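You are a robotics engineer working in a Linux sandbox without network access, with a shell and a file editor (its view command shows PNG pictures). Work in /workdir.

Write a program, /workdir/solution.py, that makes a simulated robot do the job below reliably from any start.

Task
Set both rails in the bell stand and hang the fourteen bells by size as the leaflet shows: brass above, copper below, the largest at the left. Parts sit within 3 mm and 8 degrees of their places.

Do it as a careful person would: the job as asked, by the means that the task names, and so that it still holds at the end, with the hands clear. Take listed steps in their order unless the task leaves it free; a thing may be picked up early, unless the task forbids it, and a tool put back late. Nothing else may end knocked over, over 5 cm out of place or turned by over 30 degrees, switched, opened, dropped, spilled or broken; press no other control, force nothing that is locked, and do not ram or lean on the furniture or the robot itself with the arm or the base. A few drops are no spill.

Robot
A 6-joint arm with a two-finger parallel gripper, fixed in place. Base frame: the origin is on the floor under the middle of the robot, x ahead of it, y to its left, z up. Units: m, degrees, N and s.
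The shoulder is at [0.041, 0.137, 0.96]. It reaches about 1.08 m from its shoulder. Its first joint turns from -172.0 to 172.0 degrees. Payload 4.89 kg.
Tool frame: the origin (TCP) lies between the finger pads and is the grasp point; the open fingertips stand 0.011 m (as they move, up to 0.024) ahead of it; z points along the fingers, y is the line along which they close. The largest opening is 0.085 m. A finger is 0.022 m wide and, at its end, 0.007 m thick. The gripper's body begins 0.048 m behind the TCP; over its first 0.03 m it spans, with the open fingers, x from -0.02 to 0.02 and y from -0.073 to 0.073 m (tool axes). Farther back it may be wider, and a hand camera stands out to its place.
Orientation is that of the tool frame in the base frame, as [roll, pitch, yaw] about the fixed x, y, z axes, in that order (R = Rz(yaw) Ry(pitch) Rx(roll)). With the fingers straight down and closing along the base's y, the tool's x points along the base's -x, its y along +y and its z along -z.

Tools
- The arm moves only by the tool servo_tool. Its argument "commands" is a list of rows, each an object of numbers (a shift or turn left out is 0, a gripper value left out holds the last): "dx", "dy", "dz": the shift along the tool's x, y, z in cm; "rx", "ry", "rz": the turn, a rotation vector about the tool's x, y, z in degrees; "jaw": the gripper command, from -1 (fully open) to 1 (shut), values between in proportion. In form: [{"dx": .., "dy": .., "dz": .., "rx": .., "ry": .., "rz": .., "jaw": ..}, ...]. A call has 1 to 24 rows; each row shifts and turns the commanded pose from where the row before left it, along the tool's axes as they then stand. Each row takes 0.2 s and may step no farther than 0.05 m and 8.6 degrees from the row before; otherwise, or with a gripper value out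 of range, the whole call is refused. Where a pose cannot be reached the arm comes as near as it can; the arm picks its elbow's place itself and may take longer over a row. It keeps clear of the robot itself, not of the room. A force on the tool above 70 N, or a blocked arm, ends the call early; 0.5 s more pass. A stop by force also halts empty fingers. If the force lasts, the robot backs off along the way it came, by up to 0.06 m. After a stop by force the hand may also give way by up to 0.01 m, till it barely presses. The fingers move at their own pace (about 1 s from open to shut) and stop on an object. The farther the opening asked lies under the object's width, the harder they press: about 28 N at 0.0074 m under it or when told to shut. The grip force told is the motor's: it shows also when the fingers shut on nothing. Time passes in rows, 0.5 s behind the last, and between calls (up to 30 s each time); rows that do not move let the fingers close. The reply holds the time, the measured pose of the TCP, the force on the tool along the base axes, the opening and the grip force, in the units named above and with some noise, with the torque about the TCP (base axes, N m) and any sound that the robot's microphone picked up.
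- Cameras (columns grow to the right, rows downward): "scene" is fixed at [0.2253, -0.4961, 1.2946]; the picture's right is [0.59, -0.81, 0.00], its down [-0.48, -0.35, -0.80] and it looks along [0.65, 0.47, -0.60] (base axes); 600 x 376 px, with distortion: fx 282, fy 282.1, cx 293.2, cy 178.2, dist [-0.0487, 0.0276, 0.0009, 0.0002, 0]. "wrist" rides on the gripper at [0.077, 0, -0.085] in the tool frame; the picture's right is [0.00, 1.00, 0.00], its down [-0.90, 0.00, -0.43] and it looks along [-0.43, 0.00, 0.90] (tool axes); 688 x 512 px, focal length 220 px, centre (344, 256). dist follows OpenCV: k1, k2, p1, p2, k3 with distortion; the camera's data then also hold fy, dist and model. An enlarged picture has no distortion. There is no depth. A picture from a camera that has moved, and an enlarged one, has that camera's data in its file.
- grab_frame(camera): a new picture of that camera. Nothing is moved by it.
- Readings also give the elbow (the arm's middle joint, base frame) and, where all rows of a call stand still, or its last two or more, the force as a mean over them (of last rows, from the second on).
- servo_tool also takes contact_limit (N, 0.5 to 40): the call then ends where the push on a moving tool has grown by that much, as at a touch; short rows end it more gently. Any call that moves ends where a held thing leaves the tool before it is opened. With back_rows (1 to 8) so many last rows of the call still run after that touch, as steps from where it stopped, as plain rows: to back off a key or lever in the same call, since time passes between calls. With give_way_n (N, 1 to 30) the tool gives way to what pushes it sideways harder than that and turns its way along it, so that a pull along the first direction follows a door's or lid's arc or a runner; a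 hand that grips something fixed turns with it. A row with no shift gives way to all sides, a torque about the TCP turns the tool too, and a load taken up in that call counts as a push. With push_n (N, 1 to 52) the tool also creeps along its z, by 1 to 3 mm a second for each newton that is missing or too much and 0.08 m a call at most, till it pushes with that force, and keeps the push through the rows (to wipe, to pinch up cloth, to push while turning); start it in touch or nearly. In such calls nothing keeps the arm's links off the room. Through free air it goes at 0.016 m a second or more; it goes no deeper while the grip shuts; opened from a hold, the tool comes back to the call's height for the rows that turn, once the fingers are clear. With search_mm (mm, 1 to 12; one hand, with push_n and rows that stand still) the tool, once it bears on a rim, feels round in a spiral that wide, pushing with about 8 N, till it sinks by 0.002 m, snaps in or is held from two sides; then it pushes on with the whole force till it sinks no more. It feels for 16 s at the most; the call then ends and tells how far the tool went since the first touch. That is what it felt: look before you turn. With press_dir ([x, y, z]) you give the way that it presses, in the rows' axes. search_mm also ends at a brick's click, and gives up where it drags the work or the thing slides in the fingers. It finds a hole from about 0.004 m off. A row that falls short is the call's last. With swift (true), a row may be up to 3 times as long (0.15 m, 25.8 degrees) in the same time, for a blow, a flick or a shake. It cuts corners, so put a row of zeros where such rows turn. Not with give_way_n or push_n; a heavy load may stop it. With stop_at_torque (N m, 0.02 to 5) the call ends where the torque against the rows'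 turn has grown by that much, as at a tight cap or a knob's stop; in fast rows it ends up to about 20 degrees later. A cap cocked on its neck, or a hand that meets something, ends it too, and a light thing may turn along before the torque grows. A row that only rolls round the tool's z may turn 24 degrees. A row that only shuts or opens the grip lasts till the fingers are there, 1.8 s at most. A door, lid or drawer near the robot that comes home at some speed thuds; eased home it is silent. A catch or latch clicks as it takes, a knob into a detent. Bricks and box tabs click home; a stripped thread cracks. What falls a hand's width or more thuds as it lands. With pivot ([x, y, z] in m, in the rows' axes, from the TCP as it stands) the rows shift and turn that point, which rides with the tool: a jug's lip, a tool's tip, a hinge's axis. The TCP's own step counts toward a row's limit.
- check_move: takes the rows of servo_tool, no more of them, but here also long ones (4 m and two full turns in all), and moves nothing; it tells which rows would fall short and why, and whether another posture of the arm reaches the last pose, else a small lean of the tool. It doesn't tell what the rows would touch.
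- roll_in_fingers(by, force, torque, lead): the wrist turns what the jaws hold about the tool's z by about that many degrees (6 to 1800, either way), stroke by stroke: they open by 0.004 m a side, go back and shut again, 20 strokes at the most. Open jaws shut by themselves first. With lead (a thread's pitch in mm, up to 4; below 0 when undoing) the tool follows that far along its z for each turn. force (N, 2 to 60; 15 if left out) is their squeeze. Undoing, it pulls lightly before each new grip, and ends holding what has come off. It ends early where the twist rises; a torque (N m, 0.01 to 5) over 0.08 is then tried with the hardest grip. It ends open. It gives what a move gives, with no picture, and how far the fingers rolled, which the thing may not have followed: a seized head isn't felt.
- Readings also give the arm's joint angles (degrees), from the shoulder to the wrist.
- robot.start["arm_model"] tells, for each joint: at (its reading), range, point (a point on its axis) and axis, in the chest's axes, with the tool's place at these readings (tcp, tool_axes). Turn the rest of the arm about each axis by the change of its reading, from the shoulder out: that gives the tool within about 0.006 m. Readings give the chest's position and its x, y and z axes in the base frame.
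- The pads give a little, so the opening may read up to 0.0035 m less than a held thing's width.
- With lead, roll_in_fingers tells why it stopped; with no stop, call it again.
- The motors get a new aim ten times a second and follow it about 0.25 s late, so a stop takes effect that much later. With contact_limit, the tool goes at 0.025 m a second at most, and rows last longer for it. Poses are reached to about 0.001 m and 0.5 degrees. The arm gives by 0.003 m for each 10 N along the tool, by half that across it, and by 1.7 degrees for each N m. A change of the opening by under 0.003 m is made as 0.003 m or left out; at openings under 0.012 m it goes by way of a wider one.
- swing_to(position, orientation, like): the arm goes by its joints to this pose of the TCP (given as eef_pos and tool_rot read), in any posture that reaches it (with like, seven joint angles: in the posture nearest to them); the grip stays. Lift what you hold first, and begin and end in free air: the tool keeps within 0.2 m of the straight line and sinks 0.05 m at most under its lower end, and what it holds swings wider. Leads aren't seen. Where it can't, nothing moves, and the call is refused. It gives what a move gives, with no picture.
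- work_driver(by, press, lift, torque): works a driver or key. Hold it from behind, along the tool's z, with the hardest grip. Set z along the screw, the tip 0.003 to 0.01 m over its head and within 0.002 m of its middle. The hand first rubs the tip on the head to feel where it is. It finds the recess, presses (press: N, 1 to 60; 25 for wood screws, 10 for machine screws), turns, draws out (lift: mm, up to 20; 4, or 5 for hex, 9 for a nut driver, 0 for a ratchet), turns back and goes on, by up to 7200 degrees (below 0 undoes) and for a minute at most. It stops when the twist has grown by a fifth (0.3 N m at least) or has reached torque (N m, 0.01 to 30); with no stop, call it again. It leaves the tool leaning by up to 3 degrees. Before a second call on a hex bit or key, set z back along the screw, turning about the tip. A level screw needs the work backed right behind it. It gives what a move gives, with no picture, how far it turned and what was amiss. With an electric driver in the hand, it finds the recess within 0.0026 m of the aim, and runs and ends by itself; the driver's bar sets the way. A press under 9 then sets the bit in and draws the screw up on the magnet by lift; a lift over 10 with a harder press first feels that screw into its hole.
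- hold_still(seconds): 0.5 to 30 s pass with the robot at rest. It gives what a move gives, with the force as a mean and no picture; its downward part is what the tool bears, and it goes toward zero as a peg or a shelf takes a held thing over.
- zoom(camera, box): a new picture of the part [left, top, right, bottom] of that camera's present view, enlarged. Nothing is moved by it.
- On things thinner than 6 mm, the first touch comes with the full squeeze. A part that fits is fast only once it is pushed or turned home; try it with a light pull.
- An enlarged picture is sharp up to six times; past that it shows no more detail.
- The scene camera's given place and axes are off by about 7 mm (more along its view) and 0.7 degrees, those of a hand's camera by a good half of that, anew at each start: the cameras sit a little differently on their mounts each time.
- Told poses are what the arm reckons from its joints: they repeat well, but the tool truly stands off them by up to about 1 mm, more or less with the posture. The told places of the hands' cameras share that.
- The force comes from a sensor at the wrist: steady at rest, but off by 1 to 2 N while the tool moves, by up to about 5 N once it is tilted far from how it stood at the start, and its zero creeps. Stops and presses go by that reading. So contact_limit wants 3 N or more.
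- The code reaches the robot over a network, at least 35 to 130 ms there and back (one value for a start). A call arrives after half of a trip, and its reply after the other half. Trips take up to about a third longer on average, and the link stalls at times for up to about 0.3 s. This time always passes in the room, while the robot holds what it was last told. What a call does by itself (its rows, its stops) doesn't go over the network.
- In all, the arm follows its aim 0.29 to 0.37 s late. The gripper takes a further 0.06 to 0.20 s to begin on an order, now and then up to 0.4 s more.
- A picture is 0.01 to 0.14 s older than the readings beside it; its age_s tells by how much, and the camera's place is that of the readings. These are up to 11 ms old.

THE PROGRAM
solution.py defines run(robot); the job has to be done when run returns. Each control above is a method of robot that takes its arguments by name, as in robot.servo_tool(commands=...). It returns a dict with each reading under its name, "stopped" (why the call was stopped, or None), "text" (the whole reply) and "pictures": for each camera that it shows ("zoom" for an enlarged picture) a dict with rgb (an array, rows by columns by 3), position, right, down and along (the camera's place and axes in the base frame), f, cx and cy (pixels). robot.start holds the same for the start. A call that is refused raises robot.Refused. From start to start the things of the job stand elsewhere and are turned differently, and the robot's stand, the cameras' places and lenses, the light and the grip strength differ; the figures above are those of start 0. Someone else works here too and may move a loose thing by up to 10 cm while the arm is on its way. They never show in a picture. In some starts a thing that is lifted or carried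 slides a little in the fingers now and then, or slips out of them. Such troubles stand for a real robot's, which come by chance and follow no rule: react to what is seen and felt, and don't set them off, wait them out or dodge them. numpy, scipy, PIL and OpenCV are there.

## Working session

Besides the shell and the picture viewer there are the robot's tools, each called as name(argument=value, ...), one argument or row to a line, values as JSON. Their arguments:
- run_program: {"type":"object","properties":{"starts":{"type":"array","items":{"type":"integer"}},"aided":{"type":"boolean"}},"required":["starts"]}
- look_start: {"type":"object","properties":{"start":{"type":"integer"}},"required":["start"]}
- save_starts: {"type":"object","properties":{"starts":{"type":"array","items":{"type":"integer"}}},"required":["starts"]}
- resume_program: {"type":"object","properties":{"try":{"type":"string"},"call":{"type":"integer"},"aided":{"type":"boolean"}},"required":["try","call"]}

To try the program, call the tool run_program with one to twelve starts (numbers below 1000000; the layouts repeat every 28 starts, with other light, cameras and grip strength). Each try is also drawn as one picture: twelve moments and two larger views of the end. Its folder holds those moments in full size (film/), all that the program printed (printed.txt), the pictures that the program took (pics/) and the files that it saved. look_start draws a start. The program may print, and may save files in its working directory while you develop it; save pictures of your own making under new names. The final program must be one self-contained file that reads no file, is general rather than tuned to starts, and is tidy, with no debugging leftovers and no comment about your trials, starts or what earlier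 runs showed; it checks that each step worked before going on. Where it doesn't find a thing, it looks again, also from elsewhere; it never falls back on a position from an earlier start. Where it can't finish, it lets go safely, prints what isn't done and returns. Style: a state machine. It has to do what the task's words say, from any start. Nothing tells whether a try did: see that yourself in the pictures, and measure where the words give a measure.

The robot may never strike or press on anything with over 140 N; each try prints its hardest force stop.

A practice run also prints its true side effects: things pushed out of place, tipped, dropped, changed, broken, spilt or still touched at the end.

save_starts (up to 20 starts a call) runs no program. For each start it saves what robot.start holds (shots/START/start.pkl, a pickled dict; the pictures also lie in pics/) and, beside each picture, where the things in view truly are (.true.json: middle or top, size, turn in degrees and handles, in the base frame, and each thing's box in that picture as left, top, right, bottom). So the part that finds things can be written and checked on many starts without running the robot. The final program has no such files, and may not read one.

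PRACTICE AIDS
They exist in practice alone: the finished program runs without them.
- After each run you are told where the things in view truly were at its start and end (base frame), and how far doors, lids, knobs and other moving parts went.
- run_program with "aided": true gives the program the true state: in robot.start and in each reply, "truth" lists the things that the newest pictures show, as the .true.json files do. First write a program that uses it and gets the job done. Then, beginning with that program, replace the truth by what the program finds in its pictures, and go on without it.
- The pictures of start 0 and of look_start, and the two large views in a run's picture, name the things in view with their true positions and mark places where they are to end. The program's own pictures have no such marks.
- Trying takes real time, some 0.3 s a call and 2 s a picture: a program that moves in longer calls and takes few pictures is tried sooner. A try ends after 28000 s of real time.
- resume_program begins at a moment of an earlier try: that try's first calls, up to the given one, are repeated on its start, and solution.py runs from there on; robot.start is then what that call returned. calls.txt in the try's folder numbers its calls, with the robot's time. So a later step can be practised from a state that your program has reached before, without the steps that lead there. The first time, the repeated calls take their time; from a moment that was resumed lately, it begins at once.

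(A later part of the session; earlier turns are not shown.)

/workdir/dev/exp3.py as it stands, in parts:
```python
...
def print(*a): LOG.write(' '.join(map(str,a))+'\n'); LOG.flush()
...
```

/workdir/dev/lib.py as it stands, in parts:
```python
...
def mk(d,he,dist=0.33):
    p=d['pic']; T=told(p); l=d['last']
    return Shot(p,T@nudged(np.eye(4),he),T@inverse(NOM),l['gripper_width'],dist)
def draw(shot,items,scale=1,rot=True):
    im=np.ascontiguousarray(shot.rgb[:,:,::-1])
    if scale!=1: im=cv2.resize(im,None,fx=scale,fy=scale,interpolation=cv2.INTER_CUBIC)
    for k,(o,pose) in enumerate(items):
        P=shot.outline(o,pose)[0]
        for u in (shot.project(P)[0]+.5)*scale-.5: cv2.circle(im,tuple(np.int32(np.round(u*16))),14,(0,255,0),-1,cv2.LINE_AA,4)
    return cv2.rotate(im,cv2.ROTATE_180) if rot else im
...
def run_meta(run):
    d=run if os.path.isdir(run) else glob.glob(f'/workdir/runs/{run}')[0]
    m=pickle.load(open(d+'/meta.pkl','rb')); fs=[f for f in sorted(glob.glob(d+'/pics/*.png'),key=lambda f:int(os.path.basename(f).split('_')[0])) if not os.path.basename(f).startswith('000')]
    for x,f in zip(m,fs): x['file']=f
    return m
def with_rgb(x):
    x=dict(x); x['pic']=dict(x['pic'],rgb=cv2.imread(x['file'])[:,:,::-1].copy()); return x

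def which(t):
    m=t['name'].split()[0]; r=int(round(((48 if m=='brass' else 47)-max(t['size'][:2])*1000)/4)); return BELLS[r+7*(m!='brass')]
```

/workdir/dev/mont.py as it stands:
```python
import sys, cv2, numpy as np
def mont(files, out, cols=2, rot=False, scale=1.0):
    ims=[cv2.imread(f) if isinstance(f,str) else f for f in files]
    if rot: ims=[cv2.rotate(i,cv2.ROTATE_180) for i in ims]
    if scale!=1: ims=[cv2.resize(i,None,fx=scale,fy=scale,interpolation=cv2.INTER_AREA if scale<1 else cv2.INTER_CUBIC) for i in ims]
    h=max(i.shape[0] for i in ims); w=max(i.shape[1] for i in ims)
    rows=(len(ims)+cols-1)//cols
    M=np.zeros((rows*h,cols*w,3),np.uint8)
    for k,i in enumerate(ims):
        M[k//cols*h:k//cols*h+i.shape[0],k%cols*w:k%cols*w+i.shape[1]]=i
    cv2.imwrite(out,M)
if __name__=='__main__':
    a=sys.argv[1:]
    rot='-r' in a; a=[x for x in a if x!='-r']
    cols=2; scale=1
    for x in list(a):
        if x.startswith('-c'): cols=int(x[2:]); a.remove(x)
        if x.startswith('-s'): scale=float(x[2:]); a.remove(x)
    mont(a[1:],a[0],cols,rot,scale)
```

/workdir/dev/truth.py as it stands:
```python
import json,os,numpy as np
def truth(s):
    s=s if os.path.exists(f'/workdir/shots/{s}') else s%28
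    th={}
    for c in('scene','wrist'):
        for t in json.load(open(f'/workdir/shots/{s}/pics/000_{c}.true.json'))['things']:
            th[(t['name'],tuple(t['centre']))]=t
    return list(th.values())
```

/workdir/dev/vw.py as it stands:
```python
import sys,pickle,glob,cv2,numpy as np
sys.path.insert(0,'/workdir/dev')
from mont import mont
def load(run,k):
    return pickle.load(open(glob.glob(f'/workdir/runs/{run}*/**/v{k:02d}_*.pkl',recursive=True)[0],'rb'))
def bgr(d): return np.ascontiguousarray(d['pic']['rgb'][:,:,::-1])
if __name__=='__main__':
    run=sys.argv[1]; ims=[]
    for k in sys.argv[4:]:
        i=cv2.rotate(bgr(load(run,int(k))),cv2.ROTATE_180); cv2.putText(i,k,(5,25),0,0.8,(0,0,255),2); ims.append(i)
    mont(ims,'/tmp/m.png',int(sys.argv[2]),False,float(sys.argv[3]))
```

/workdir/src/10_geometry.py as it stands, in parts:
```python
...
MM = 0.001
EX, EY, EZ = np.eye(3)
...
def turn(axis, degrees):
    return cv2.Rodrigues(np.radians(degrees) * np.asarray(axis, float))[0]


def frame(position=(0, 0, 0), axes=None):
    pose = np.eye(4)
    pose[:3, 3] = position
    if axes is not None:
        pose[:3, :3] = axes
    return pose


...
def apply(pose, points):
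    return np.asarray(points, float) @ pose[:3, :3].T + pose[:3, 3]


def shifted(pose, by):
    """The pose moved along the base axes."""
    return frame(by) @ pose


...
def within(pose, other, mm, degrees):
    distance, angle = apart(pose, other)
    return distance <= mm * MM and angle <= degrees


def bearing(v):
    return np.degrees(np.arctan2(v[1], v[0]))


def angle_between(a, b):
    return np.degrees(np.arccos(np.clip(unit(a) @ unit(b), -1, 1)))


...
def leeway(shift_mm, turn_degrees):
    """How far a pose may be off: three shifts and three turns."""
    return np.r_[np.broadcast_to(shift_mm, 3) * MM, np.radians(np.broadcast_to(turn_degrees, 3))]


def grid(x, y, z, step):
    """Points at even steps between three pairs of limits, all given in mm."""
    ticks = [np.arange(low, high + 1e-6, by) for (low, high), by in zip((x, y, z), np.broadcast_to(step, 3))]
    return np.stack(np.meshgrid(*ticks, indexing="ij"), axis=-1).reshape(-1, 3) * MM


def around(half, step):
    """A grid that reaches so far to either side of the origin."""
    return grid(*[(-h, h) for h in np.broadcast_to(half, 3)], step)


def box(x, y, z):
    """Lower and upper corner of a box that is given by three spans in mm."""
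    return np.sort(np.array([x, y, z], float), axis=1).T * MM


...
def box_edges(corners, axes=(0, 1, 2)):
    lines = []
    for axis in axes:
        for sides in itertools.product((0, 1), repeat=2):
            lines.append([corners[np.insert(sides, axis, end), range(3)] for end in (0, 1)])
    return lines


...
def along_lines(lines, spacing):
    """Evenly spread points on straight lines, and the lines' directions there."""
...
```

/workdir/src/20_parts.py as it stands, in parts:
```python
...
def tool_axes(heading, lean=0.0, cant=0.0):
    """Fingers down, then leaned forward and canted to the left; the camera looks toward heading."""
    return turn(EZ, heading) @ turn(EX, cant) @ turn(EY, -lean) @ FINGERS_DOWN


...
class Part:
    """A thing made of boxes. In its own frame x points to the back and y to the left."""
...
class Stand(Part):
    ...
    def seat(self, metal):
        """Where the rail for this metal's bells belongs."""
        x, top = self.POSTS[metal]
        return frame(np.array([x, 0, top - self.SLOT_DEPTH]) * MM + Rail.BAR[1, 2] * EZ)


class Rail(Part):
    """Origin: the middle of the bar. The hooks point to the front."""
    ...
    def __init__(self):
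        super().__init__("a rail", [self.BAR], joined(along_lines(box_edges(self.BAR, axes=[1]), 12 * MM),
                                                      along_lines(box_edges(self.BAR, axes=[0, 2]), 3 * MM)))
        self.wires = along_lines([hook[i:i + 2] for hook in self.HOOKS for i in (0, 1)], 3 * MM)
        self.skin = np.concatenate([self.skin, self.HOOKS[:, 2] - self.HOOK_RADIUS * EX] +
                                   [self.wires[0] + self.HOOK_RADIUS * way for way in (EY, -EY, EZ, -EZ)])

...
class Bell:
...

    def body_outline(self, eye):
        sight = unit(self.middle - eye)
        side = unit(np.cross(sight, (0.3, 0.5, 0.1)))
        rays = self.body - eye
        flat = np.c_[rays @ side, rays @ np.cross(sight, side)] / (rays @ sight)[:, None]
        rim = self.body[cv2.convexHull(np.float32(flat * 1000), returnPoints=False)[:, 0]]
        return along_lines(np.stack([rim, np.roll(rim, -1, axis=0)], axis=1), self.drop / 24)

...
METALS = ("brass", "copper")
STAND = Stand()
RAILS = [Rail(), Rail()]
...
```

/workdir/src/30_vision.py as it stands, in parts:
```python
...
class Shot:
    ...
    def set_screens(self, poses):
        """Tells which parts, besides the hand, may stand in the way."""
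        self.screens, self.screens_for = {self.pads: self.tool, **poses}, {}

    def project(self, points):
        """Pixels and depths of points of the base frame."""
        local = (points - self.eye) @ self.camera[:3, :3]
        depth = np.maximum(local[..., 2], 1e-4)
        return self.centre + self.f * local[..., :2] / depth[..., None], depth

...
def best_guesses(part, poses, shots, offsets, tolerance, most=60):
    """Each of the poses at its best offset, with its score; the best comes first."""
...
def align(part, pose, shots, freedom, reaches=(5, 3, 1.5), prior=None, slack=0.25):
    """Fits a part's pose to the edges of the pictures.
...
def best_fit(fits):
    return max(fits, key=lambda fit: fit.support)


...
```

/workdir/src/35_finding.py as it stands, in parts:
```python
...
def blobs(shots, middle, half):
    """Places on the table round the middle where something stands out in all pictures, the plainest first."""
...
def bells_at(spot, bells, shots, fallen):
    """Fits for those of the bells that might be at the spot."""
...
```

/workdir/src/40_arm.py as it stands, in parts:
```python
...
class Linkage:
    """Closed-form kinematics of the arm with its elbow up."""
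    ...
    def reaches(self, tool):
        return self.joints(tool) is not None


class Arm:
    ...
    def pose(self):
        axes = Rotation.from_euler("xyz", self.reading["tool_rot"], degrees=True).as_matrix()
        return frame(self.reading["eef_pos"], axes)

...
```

```bash
cd /workdir; sed -i "s/max(t\['size'\]\[:2\])\*1000/t['size'][0]*1000/" dev/lib.py; cat > dev/t13.py <<'EOF'
exec(open('/workdir/dev/lib.py').read())
cal=pickle.load(open('/workdir/dev/cal009.pkl','rb')); ims=[]
for st in map(int,sys.argv[2:]):
    m=run_meta(f'009_start{st}'); S,he=cal[st]
    for tag,y in (('brass2',.36),('copper2',-.36),('mid',0)):
        xs=[x for x in m if x['tag']==tag]; sh=[mk(with_rgb(x),he) for x in xs]; c=apply(S,[-0.09,y,0])
        for s,x in zip(sh,xs): s.set_screens({STAND:S}); s.rgb=with_rgb(x)['pic']['rgb']
        T=list({tuple(t['size']):t for x in xs for t in x['truth'] if t['name'].endswith('bell')}.values())
        B=list(blobs(sh,c,200))
        for t in T:
            if t['tilt']==0 or abs(t['centre']-c)[:2].max()>0.2: continue
            b=which(t); r=[]; t0=time.time(); best=None; fa=[]
            for i,p in enumerate(B):
                d=np.hypot(*(p-t['centre'])[:2]); near=min(np.hypot(*(p-u['centre'])[:2]) for u in T)
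                if d>0.025 and (near<0.05 or len(fa)>=4): continue
                f=bells_at(p,[b],sh,True).get(b)
                if d>0.025: fa.append(f and round(float(f.support),2)); continue
                if f: r.append(f"{i}:{f.score:.2f}/{f.support:.2f}/{angle_between(f.pose[:3,2],EZ):.0f}"); best=best_fit([f,best or f])
            print(st,tag,b.name,t['tilt'],' '.join(r),fa,round(time.time()-t0),flush=True)
            if best:
                for s in sh:
                    u=s.project(np.array(t['centre']))[0]; im=draw(s,[(b,best.pose)],2,False); ims.append(cv2.rotate(cv2.getRectSubPix(im,(200,200),tuple(u*2)),cv2.ROTATE_180))
mont(ims,sys.argv[1],9)
EOF
python dev/t13.py /tmp/a.png 6 9 18 > /tmp/o1 & python dev/t13.py /tmp/b.png 21 23 25 > /tmp/o2; wait; cat /tmp/o1 /tmp/o2
```

```text
6 brass2 brass bell 7 96 5:0.68/0.64/98 53:0.58/0.48/101 67:0.44/0.40/95 132:0.49/0.41/96 [0.37, 0.33, 0.23, 0.24] 6
6 copper2 copper bell 3 100 1:0.62/0.63/100 6:0.47/0.34/102 9:0.47/0.31/124 18:0.44/0.41/129 [0.32, 0.33, 0.36, 0.27] 7
6 mid brass bell 1 17 0:0.60/0.45/20 14:0.62/0.43/22 17:0.53/0.35/24 25:0.52/0.38/27 46:0.53/0.33/23 [0.26, 0.35, 0.34, 0.21] 8
6 mid copper bell 2 98 12:0.54/0.41/105 32:0.54/0.60/98 49:0.43/0.34/130 67:0.44/0.29/129 [0.27, 0.34, 0.33, 0.26] 7
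6 mid copper bell 4 100 21:0.70/0.60/99 52:0.48/0.43/95 63:0.65/0.62/102 95:0.49/0.31/25 [0.31, 0.35, 0.33, 0.27] 6
9 brass2 brass bell 2 105 1:0.70/0.48/103 7:0.52/0.47/107 59:0.61/0.42/102 65:0.53/0.33/109 [0.22, 0.27, 0.27, 0.25] 7
9 brass2 brass bell 6 96 10:0.69/0.47/98 52:0.45/0.30/40 92:0.60/0.44/89 101:0.51/0.37/96 [0.26, 0.26, 0.32, 0.24] 6
9 copper2 copper bell 3 109 1:0.61/0.44/109 6:0.53/0.45/110 13:0.52/0.33/124 26:0.51/0.31/127 [0.32, 0.33, 0.31, 0.37] 6
9 mid brass bell 3 101 1:0.58/0.42/98 39:0.55/0.42/97 51:0.55/0.32/130 94:0.43/0.27/134 [0.27, 0.32, 0.28, 0.25] 7
9 mid brass bell 4 103 3:0.67/0.50/102 32:0.68/0.50/102 68:0.43/0.25/139 75:0.50/0.29/128 134:0.47/0.32/79 [0.27, 0.3, 0.28, 0.27] 7
9 mid copper bell 4 100 44:0.43/0.29/86 57:0.61/0.57/101 59:0.44/0.32/53 66:0.50/0.30/77 [0.31, 0.29, 0.27, 0.27] 6
9 mid copper bell 6 100 43:0.62/0.49/99 77:0.47/0.34/137 89:0.40/0.28/31 140:0.43/0.31/34 [0.29, 0.28, 0.32, 0.28] 6
18 brass2 brass bell 4 108 1:0.64/0.61/107 18:0.61/0.61/107 30:0.34/0.24/135 72:0.47/0.31/125 124:0.61/0.59/106 [0.26, 0.28, 0.34, 0.28] 7
18 brass2 brass bell 7 93 32:0.68/0.62/92 51:0.52/0.33/53 64:0.46/0.31/66 [0.28, 0.33, 0.32, 0.28] 5
18 copper2 copper bell 2 100 0:0.75/0.62/100 11:0.40/0.31/125 20:0.45/0.38/98 40:0.44/0.62/99 [0.25, 0.31, 0.35, 0.4] 7
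18 mid brass bell 2 102 2:0.61/0.48/100 21:0.55/0.33/134 56:0.50/0.36/105 63:0.42/0.23/129 [0.24, 0.29, 0.32, 0.24] 7
18 mid copper bell 3 100 37:0.66/0.46/99 42:0.56/0.33/107 55:0.52/0.31/97 [0.27, 0.28, 0.31, 0.25] 6
18 mid copper bell 4 100 40:0.63/0.62/98 50:0.64/0.62/98 99:0.61/0.62/98 140:0.45/0.39/130 [0.27, 0.28, 0.28, 0.27] 6
21 copper2 copper bell 4 100 1:0.70/0.58/101 16:0.54/0.37/102 21:0.71/0.58/101 33:0.45/0.33/139 58:0.60/0.57/101 125:0.36/0.32/91 [0.41, 0.3, 0.3, 0.25] 8
21 mid brass bell 2 37 2:0.55/0.33/25 15:0.53/0.37/31 39:0.53/0.33/128 58:0.45/0.30/82 [0.25, 0.34, 0.33, 0.26] 7
21 mid brass bell 3 51 0:0.43/0.32/75 1:0.69/0.58/51 3:0.71/0.58/51 6:0.46/0.34/26 [0.23, 0.33, 0.3, 0.26] 6
21 mid copper bell 2 62 22:0.44/0.43/57 24:0.50/0.52/67 [0.21, 0.3, 0.32, 0.27] 5
21 mid copper bell 6 94 54:0.56/0.48/99 91:0.52/0.34/106 95:0.46/0.32/24 102:0.44/0.35/27 154:0.44/0.33/21 [0.26, 0.35, 0.41, 0.29] 7
23 brass2 brass bell 7 105 2:0.69/0.57/104 25:0.47/0.30/119 43:0.56/0.40/126 50:0.70/0.57/104 [0.29, 0.21, 0.23, 0.22] 7
23 copper2 copper bell 3 100 1:0.64/0.61/101 16:0.43/0.41/113 23:0.52/0.38/100 59:0.47/0.44/89 82:0.37/0.31/91 [0.32, 0.32, 0.3, 0.31] 7
23 copper2 copper bell 4 52 1:0.62/0.43/106 2:0.64/0.60/52 8:0.61/0.60/52 10:0.50/0.38/112 [0.29, 0.26, 0.27, 0.3] 6
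23 mid brass bell 1 66 0:0.59/0.43/69 8:0.60/0.42/70 39:0.49/0.32/77 70:0.45/0.30/53 87:0.37/0.22/129 [0.28, 0.23, 0.28, 0.21] 8
23 mid brass bell 4 132 3:0.70/0.56/131 35:0.46/0.37/133 47:0.60/0.56/131 77:0.48/0.56/132 156:0.42/0.29/131 [0.32, 0.25, 0.3, 0.25] 7
23 mid copper bell 2 71 19:0.50/0.57/71 31:0.50/0.57/71 43:0.44/0.57/71 [0.26, 0.23, 0.24, 0.27] 5
23 mid copper bell 6 100 19:0.48/0.31/28 31:0.43/0.30/41 43:0.47/0.31/55 [0.29, 0.29, 0.29, 0.27] 5
25 copper2 copper bell 2 95 0:0.60/0.59/96 2:0.52/0.34/22 4:0.60/0.59/96 10:0.50/0.59/95 11:0.53/0.59/96 23:0.44/0.30/26 41:0.40/0.27/77 [0.41, 0.3, 0.43, 0.25] 9
25 mid copper bell 3 104 3:0.65/0.53/104 29:0.62/0.53/103 36:0.44/0.29/48 63:0.57/0.53/103 83:0.48/0.33/34 [0.28, 0.3, 0.26, 0.35] 8
25 mid copper bell 6 100 61:0.69/0.60/102 114:0.42/0.37/121 116:0.52/0.44/127 134:0.45/0.30/24 [0.29, 0.29, 0.31, 0.35] 7
```

View /tmp/a.png

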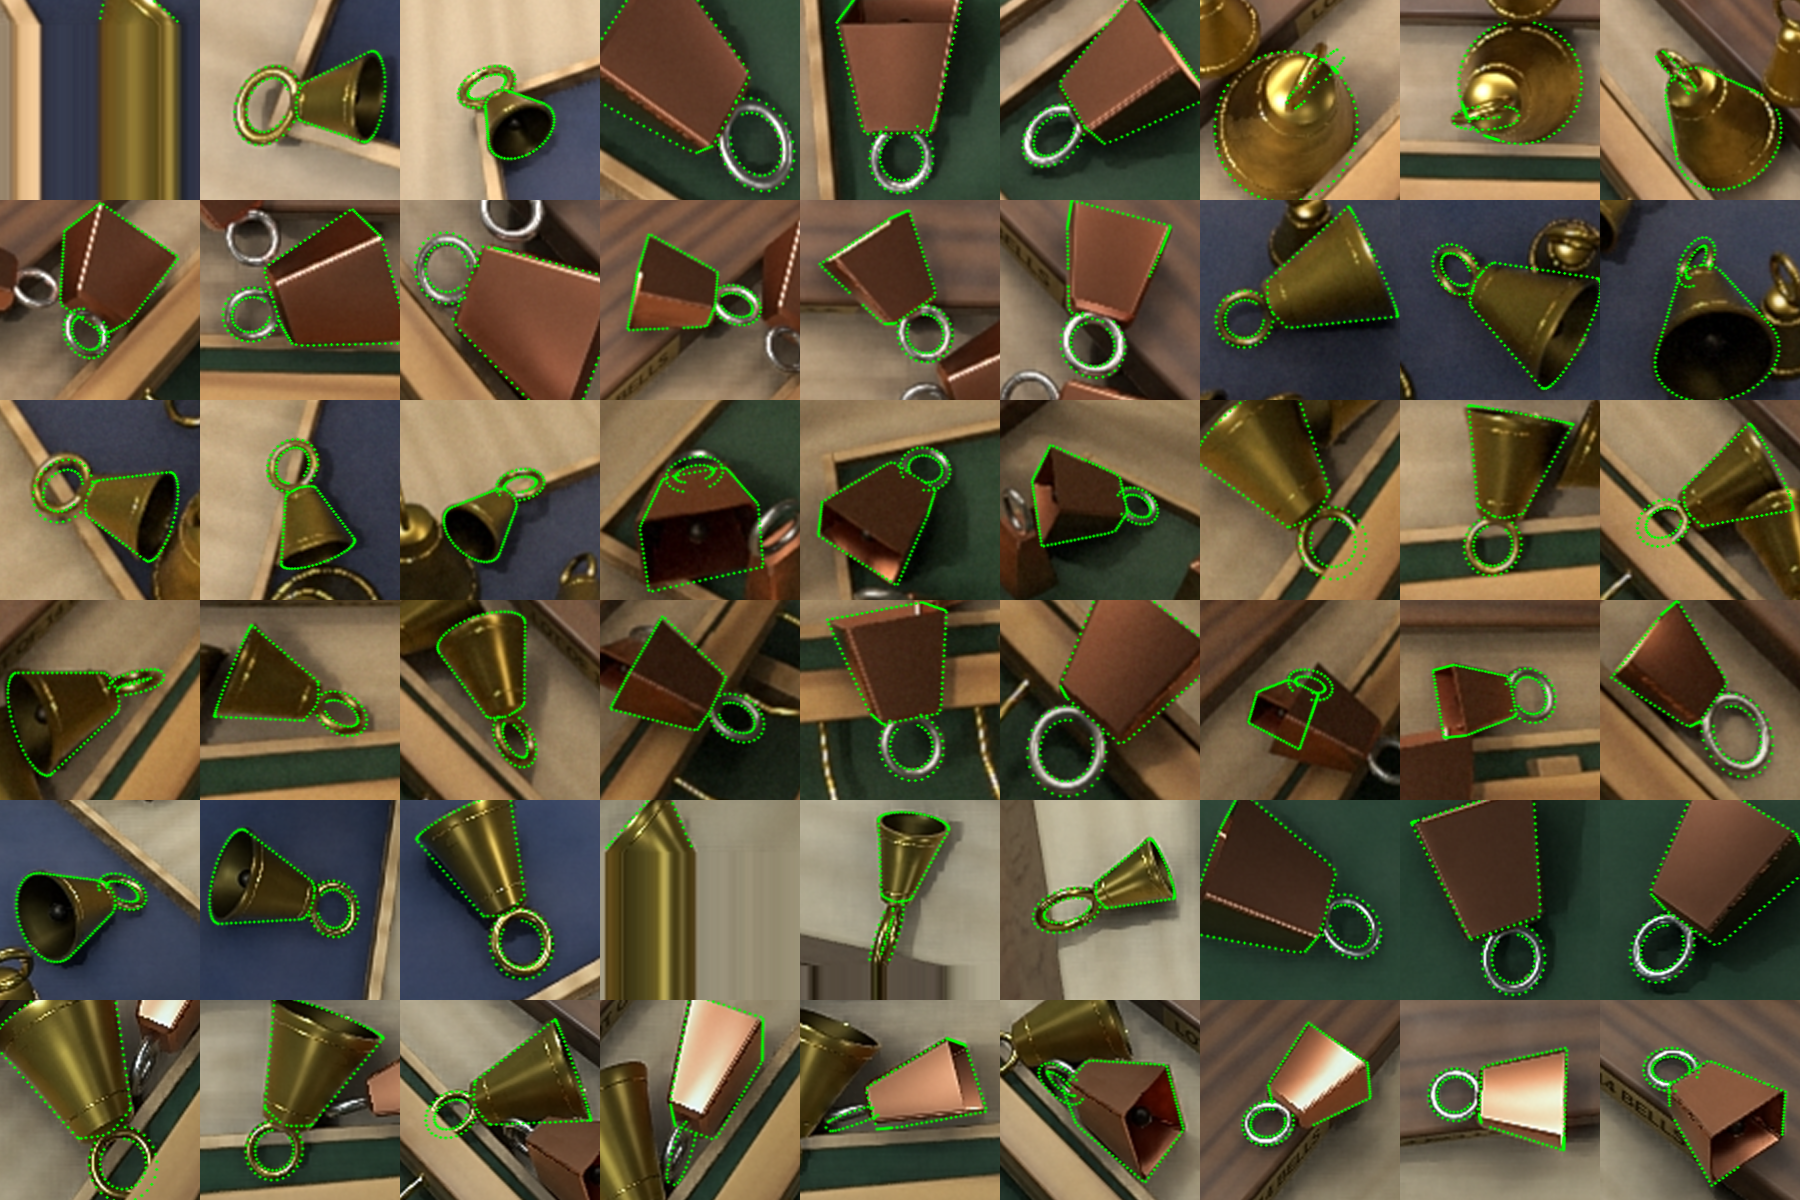

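```bash
cd /workdir; cat >> src/35_finding.py <<'EOF'


def polish(part, pose, shots, freedom):
    """Aligns a part, and tries the nearby poses that look much the same."""
    best = align(part, pose, shots, freedom)
    for _ in range(3):
        other = best_fit(align(part, best.pose @ change, shots, freedom, (3, 2, 1.5)) for change in part.look_alikes)
        best, gain = best_fit([best, other]), other.support - best.support
        if gain < 0.015:
            break
    return best


def rails_near(middle, shots, yaws, slopes, rolls, height):
    """Fits for rails that lie across the middle pose's x axis, the best first."""
    rail, guesses = Rail(), []
    for x in np.arange(-150, 151, 20) * MM:
        poses = [middle @ frame(x * EX, turn(EZ, yaw) @ turn(EX, slope)) for yaw in yaws for slope in slopes]
        offsets = grid((-9, 9), (0, 0), (7, height), 3) @ middle[:3, :3].T
        for _, bar in best_guesses(rail.bare, poses, shots, offsets, 3)[:2]:
            poses = [bar @ frame(axes=turn(EY, roll)) for roll in rolls]
            guesses.append(best_guesses(rail, poses, shots, around((6, 120, 6), 3) @ bar[:3, :3].T, 2.5, 100)[0])
    guesses.sort(key=lambda guess: -guess[0])
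    print([round(g[0],2) for g in guesses[:12]])
    fits = []
    for _, pose in guesses[:10]:
        if len(fits) < 4 and not any(within(pose, fit.pose, 8, 20) for fit in fits):
            fits.append(polish(rail, pose, shots, leeway(8, 15)))
    return sorted(fits, key=lambda fit: -fit.support)
EOF
python - <<'EOF'
p='/workdir/src/20_parts.py'; s=open(p).read()
s=s.replace('''        self.wires = along_lines([hook''','''        self.bare = Part("a bar", [self.BAR], along_lines(box_edges(self.BAR * (1, 0.8, 1), axes=[1]), 12 * MM))
        self.look_alikes = [frame(shift * way, turn(EY, roll * way)) for way in (1, -1)
                            for shift, roll in ((self.PITCH * EY, 0), (3 * MM * EX, 0), (3 * MM * EZ, 0), (0 * EX, 10))]
        self.wires = along_lines([hook''')
s=s.replace('''
    def body_outline''','''        self.look_alikes = [frame(self.middle + shift * way * EZ, turn(axis, angle * way)) @ frame(-self.middle)
                            for shift, axis, angle in ((3 * MM, EZ, 0), (0, EZ, 45), (0, EX, 7), (0, EY, 7))
                            for way in (1, -1)]

    def body_outline''')
open(p,'w').write(s)
EOF
cat > dev/t14.py <<'EOF'
exec(open('/workdir/dev/lib.py').read())
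np.set_printoptions(legacy='1.25')
cal=pickle.load(open('/workdir/dev/cal009.pkl','rb')); ims=[]
for st in (6,9,18,21,23,25):
    m=run_meta(f'009_start{st}'); S,he=cal[st]
    xs=[x for x in m if x['tag']=='rails']; sh=[mk(with_rgb(x),he,0.29) for x in xs]; t0=time.time()
    for s,x in zip(sh,xs): s.set_screens({STAND:S}); s.rgb=with_rgb(x)['pic']['rgb']
    F=rails_near(S@frame([-0.19,0,0]),sh,np.arange(-15,15.1,1),[0],range(-30,31,15),40)
    print(st,round(time.time()-t0,1),[(t['centre'],t['yaw']+90,t['tilt']) for t in xs[1]['truth'] if t['name']=='hook rail'])
    for f in F: print('    ',round(f.support,2),apply(f.pose,[-0.0175,0,0]),Rotation.from_matrix(f.pose[:3,:3]).as_euler('yxz',degrees=True).round(1))
    ims.append(draw(sh[1],[(RAILS[0],f.pose) for f in F[:2]]))
mont(ims,'/tmp/a.png',3,False,0.9)
EOF
python dev/t14.py
```

```text
[0.73, 0.67, 0.58, 0.57, 0.54, 0.53, 0.5, 0.5, 0.49, 0.47, 0.35, 0.35]
6 3.6 [([0.636, 0.007, 0.76], -4.0, 24), ([0.727, 0.04, 0.769], 0.0, 0)]
     0.61 [0.7271 0.0396 0.7702] [ 0.2 -0.  -0. ]
     0.59 [0.6363 0.0067 0.7613] [-24.1   1.1  -4.5]
     0.57 [0.6364 0.0066 0.7607] [-24.4   1.3  -4.5]
     0.38 [0.7278 0.0397 0.7706] [-11.9   0.4  -1.3]
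[0.72, 0.72, 0.68, 0.68, 0.66, 0.62, 0.6, 0.55, 0.42, 0.41, 0.4, 0.35]
9 3.3 [([0.567, -0.057, 0.769], 2.0, 0), ([0.627, -0.055, 0.769], 2.0, 0)]
     0.63 [ 0.5678 -0.0577  0.7685] [ 0.1 -0.5  2.1]
     0.56 [ 0.6274 -0.0556  0.7684] [ 0.1 -0.5  2.2]
     0.31 [ 0.575  -0.0571  0.769 ] [ 6.6 -0.5  2.1]
     0.28 [ 0.6354 -0.0539  0.7647] [1.9 0.5 5.6]
[0.74, 0.73, 0.73, 0.72, 0.63, 0.62, 0.5, 0.49, 0.47, 0.47, 0.43, 0.42]
18 3.3 [([0.652, -0.069, 0.769], 1.0, 0), ([0.712, -0.068, 0.769], 1.0, 0)]
     0.66 [ 0.6529 -0.0678  0.7698] [-0.5  0.1  1.1]
     0.64 [ 0.7127 -0.0667  0.7698] [-0.2  0.   1. ]
     0.64 [ 0.7127 -0.0667  0.7698] [-0.2  0.   1. ]
     0.64 [ 0.7127 -0.0667  0.7698] [-0.2  0.   1.1]
[0.68, 0.66, 0.63, 0.61, 0.56, 0.5, 0.49, 0.46, 0.39, 0.39, 0.35, 0.33]
21 3.4 [([0.525, -0.08, 0.759], -5.0, 1), ([0.627, -0.052, 0.769], -5.0, 0)]
     0.62 [ 0.627  -0.0515  0.7697] [-0.2  0.2 -4.9]
     0.62 [ 0.627  -0.0515  0.7697] [-0.2  0.2 -4.9]
     0.56 [ 0.5254 -0.0792  0.7591] [ 1.9 -0.8 -5.1]
     0.34 [ 0.6234 -0.1069  0.77  ] [-10.5  -0.5  -2.5]
[0.75, 0.73, 0.7, 0.69, 0.69, 0.69, 0.69, 0.68, 0.43, 0.42, 0.37, 0.35]
23 3.1 [([0.657, 0.094, 0.769], 1.0, 0), ([0.74, 0.04, 0.767], 5.0, 1)]
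     0.65 [0.6574 0.0935 0.7698] [ 0.5 -0.1  0.6]
     0.62 [0.7398 0.0404 0.7677] [0.5 0.3 4.4]
     0.28 [0.7227 0.0397 0.7741] [-28.4   0.8   4.5]
     0.27 [ 0.7314 -0.0164  0.7626] [-15.    0.1   4.3]
[0.75, 0.74, 0.73, 0.7, 0.56, 0.54, 0.53, 0.53, 0.5, 0.49, 0.44, 0.44]
25 3.3 [([0.717, 0.053, 0.769], -2.0, 0), ([0.777, 0.051, 0.769], -2.0, 0)]
     0.68 [0.716  0.0543 0.7696] [ 0.2 -0.  -2.3]
     0.62 [0.7758 0.0517 0.7696] [-0.3 -0.  -2.2]
     0.62 [0.7758 0.0517 0.7696] [-0.2 -0.  -2.2]
     0.57 [0.7754 0.0514 0.7706] [-0.3  0.5 -2. ]
```

```bash
cd /workdir; cat > dev/t15.py <<'EOF'
exec(open('/workdir/dev/lib.py').read())
np.set_printoptions(legacy='1.25')
for s in list(range(28)):
    st=pickle.load(open(f'/workdir/shots/{s}/start.pkl','rb')); L=Linkage(st); t=[t for t in truth(s) if t['name']=='bell stand'][0]
    S=frame([*t['centre'][:2],0.74],turn(EZ,t['yaw']+90)); r=[]
    for metal in METALS:
        P=shifted(S@STAND.seat(metal),0.035*EZ)
        r.append([(h,l) for h in (90,) for l in range(-75,76,15) if any(L.reaches(P@frame([0,y,0],tool_axes(h,l))@frame([0,0,-0.017])) for y in (0.028,-0.028))])
    P=shifted(S@STAND.seat('brass'),0.035*EZ)
    c=[c for c in range(0,60,2) if L.reaches(P@frame([0,0.028,0],turn(EY,-c)@tool_axes(90,0))@frame([0,0,-0.017]))]
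    hk=[l for l in range(0,90,2) if L.reaches(P@frame([-0.024,0,0],tool_axes(0,l))@frame([0,0,-0.017]))]
    print(s,t['centre'][:2],t['yaw']+90,L.base.round(3),[l for h,l in r[0]],len(r[1]),'cant',c[:1],'hook',hk[:1])
print(vars(L),st['arm_model']['range'])
EOF
python dev/t15.py
```

```text
0 [0.735, 0.04] 0.0 [0.06 0.   0.96] [-60, -45, -30, -15, 0, 15, 30, 45, 60, 75] 10 cant [0] hook [0]
1 [0.799, -0.024] -1.0 [0.06 0.   0.96] [-60, -45, -30, -15, 0, 15, 30, 45, 60, 75] 10 cant [0] hook [0]
2 [0.791, -0.099] -4.0 [ 0.06 -0.    0.96] [-60, -45, -30, -15, 0, 15, 30, 45, 60, 75] 10 cant [0] hook [0]
3 [0.792, -0.052] 2.0 [0.06 0.   0.96] [-60, -45, -30, -15, 0, 15, 30, 45, 60, 75] 10 cant [0] hook [0]
4 [0.948, -0.017] 4.0 [ 0.06 -0.    0.96] [] 7 cant [14] hook [10]
5 [0.935, -0.01] 0.0 [0.06 0.   0.96] [] 9 cant [12] hook [6]
6 [0.885, 0.04] 0.0 [0.06 0.   0.96] [] 10 cant [2] hook [0]
7 [0.737, 0.051] 1.0 [0.06 0.   0.96] [-60, -45, -30, -15, 0, 15, 30, 45, 60, 75] 10 cant [0] hook [0]
8 [0.835, -0.007] -5.0 [0.06 0.   0.96] [-60, -45, -30, -15, 0, 15, 30, 45, 60, 75] 10 cant [0] hook [0]
9 [0.789, -0.053] -2.0 [0.06 0.   0.96] [-60, -45, -30, -15, 0, 15, 30, 45, 60, 75] 10 cant [0] hook [0]
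10 [0.845, -0.002] -2.0 [ 0.06 -0.    0.96] [-60, -45, -30, -15, 0, 15, 30, 45, 60, 75] 10 cant [0] hook [0]
11 [0.785, 0.037] -2.0 [0.06 0.   0.96] [-60, -45, -30, -15, 0, 15, 30, 45, 60, 75] 10 cant [0] hook [0]
12 [0.898, -0.001] -3.0 [ 0.06 -0.    0.96] [] 10 cant [4] hook [0]
13 [0.748, 0.03] 0.0 [ 0.06 -0.    0.96] [-60, -45, -30, -15, 0, 15, 30, 45, 60, 75] 10 cant [0] hook [0]
14 [0.735, -0.06] 0.0 [0.06 0.   0.96] [-60, -45, -30, -15, 0, 15, 30, 45, 60, 75] 10 cant [0] hook [0]
15 [0.836, -0.097] -2.0 [ 0.06 -0.    0.96] [-60, -45, -30, -15, 0, 15, 30, 45, 60] 10 cant [0] hook [0]
16 [0.785, 0.04] 0.0 [0.06 0.   0.96] [-60, -45, -30, -15, 0, 15, 30, 45, 60, 75] 10 cant [0] hook [0]
17 [0.842, 0.001] 2.0 [ 0.06 -0.    0.96] [-60, -45, -30, -15, 0, 15, 30, 45, 60] 10 cant [0] hook [0]
18 [0.885, -0.057] 4.0 [0.06 0.   0.96] [-60, -45, -30, -15] 9 cant [2] hook [0]
19 [0.79, 0.044] 2.0 [0.06 0.   0.96] [-60, -45, -30, -15, 0, 15, 30, 45, 60, 75] 10 cant [0] hook [0]
20 [0.896, -0.018] 0.0 [0.06 0.   0.96] [] 10 cant [4] hook [0]
21 [0.785, -0.06] 0.0 [0.06 0.   0.96] [-60, -45, -30, -15, 0, 15, 30, 45, 60, 75] 10 cant [0] hook [0]
22 [0.892, 0.03] 1.0 [0.06 0.   0.96] [] 10 cant [4] hook [0]
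23 [0.885, 0.083] 1.0 [ 0.06 -0.    0.96] [30, 45] 10 cant [4] hook [0]
24 [0.941, -0.009] 3.0 [0.06 0.   0.96] [] 8 cant [12] hook [8]
25 [0.935, 0.04] 0.0 [ 0.06 -0.    0.96] [] 9 cant [12] hook [8]
26 [0.786, -0.059] -2.0 [0.06 0.   0.96] [-60, -45, -30, -15, 0, 15, 30, 45, 60, 75] 10 cant [0] hook [0]
27 [0.785, -0.016] -6.0 [ 0.06 -0.    0.96] [-60, -45, -30, -15, 0, 15, 30, 45, 60, 75] 10 cant [0] hook [0]
{'base': array([ 0.06  , -0.0002,  0.96  ]), 'offset': 0.13398846999999994, 'upper': 0.42503534555455824, 'fore': 0.3920184594351056, 'wrist': 0.10007224, 'hand': 0.2420332500000002, 'roll_limit': 167.0, 'fold_limit': 154.0} [[-170.0, 170.0], [-95.0, 112.0], [0.0, 0.0], [2.0, 164.0], [-66.0, 273.0], [-170.0, 170.0], [-175.0, 175.0]]
```

```bash
cd /workdir; cat > dev/t16.py <<'EOF'
exec(open('/workdir/dev/lib.py').read())
np.set_printoptions(legacy='1.25')
cal=pickle.load(open('/workdir/dev/cal009.pkl','rb')); ims=[]
def LF(w,h,a):
    x,z=h*np.sin(np.radians(a)),h*np.cos(np.radians(a)); c=np.array([(0,w/2,1),(x,w/2,z),(x,-w/2,z),(0,-w/2,1)])*MM
    return Part('l',[box((200,201),(0,1),(0,1))],along_lines(np.stack([c,np.roll(c,1,0)],1),8*MM))
for st in (6,9,18,23):
    m=run_meta(f'009_start{st}'); S,he=cal[st]
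    xs=[x for x in m if x['tag'] in('over','cal','brass')]; sh=[mk(with_rgb(x),he,0.7 if x['tag']=='over' else 0.4) for x in xs]
    for s,x in zip(sh,xs): s.set_screens({STAND:S}); s.rgb=with_rgb(x)['pic']['rgb']
    R=[]
    for w in range(270,340,10):
        for a in range(9,34,3):
            g=best_guesses(LF(w,200,a),[frame(S[:3,3]+[0.135,0.14+w/2000,0],turn(EZ,y)) for y in range(-8,9,2)],sh[1:3]+sh[5:],around((40,40,0),4),4,100)[0]; R.append((g[0],w,a,g[1]))
    _,w,a,P=max(R,key=lambda r:r[0]); h=200
    for it in range(3):
        for k,ds in ((0,range(-6,7,2)),(2,(-2,-1,0,1,2)),(1,range(-40,61,3) if it==0 else range(-3,4))):
            o=[]
            for d in ds:
                p=[w,h,a]; p[k]+=d; f=align(LF(*p),P,sh,leeway((5,5,0.1),(0.01,0.01,2)),(5,2)); o.append((f.support,p,f.pose))
            sup,(w,h,a),P=max(o,key=lambda r:r[0])
    print(st,round(sup,2),w,h,a,(P[:3,3]-S[:3,3]),round(bearing(P[:3,0]),1)); ims.append(draw(sh[0],[(LF(w,h,a),P)],2)[200:600,200:700])
mont(ims,'/tmp/a.png',4,False,0.8)
EOF
time python dev/t16.py
```

```text
6 0.51 312 249 24 [0.1285 0.3457 0.0001] -0.1
9 0.58 314 217 29 [0.1429 0.3039 0.    ] -8.9
18 0.58 312 217 29 [0.1312 0.3217 0.    ] -2.5
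23 0.55 310 241 29 [0.1496 0.3298 0.0001] -4.9
real	0m12.416s
user	0m12.344s
sys	0m0.232s
```

View /tmp/a.png

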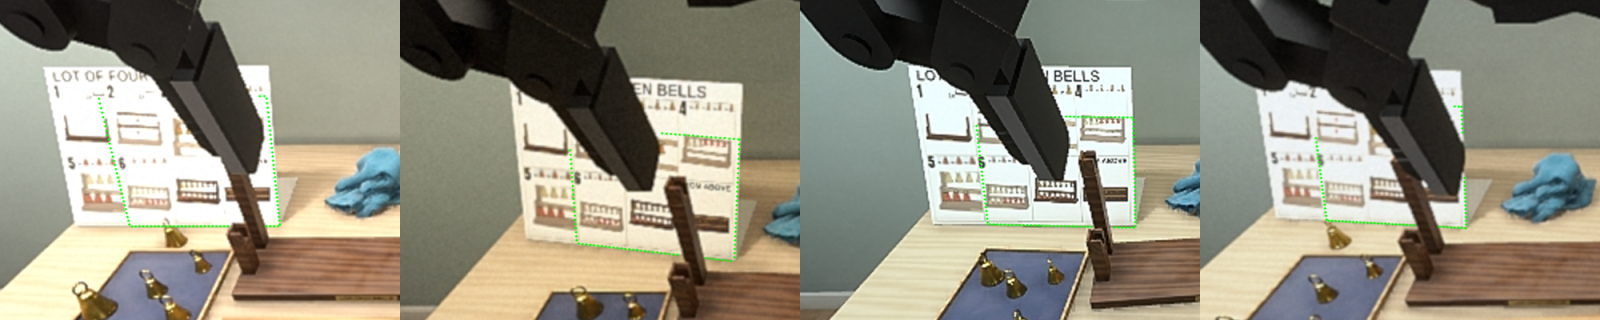

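```bash
cd /workdir; sed -i 's/range(270,340,10)/range(395,440,8)/; s/LF(w,200,a)/LF(w,310,a)/; s/; h=200/; h=310/; s/0.14+w\/2000/0.17+w\/2000/; s/range(-8,9,2)/range(-12,9,2)/' dev/t16.py; python dev/t16.py
```

```text
6 0.63 423 307 30 [0.1284 0.4042 0.0001] -0.0
9 0.64 423 305 29 [ 0.1512  0.3577 -0.    ] -8.9
18 0.65 429 305 28 [0.1338 0.3797 0.    ] -2.0
23 0.61 425 363 29 [0.1541 0.387  0.0001] -4.6
```

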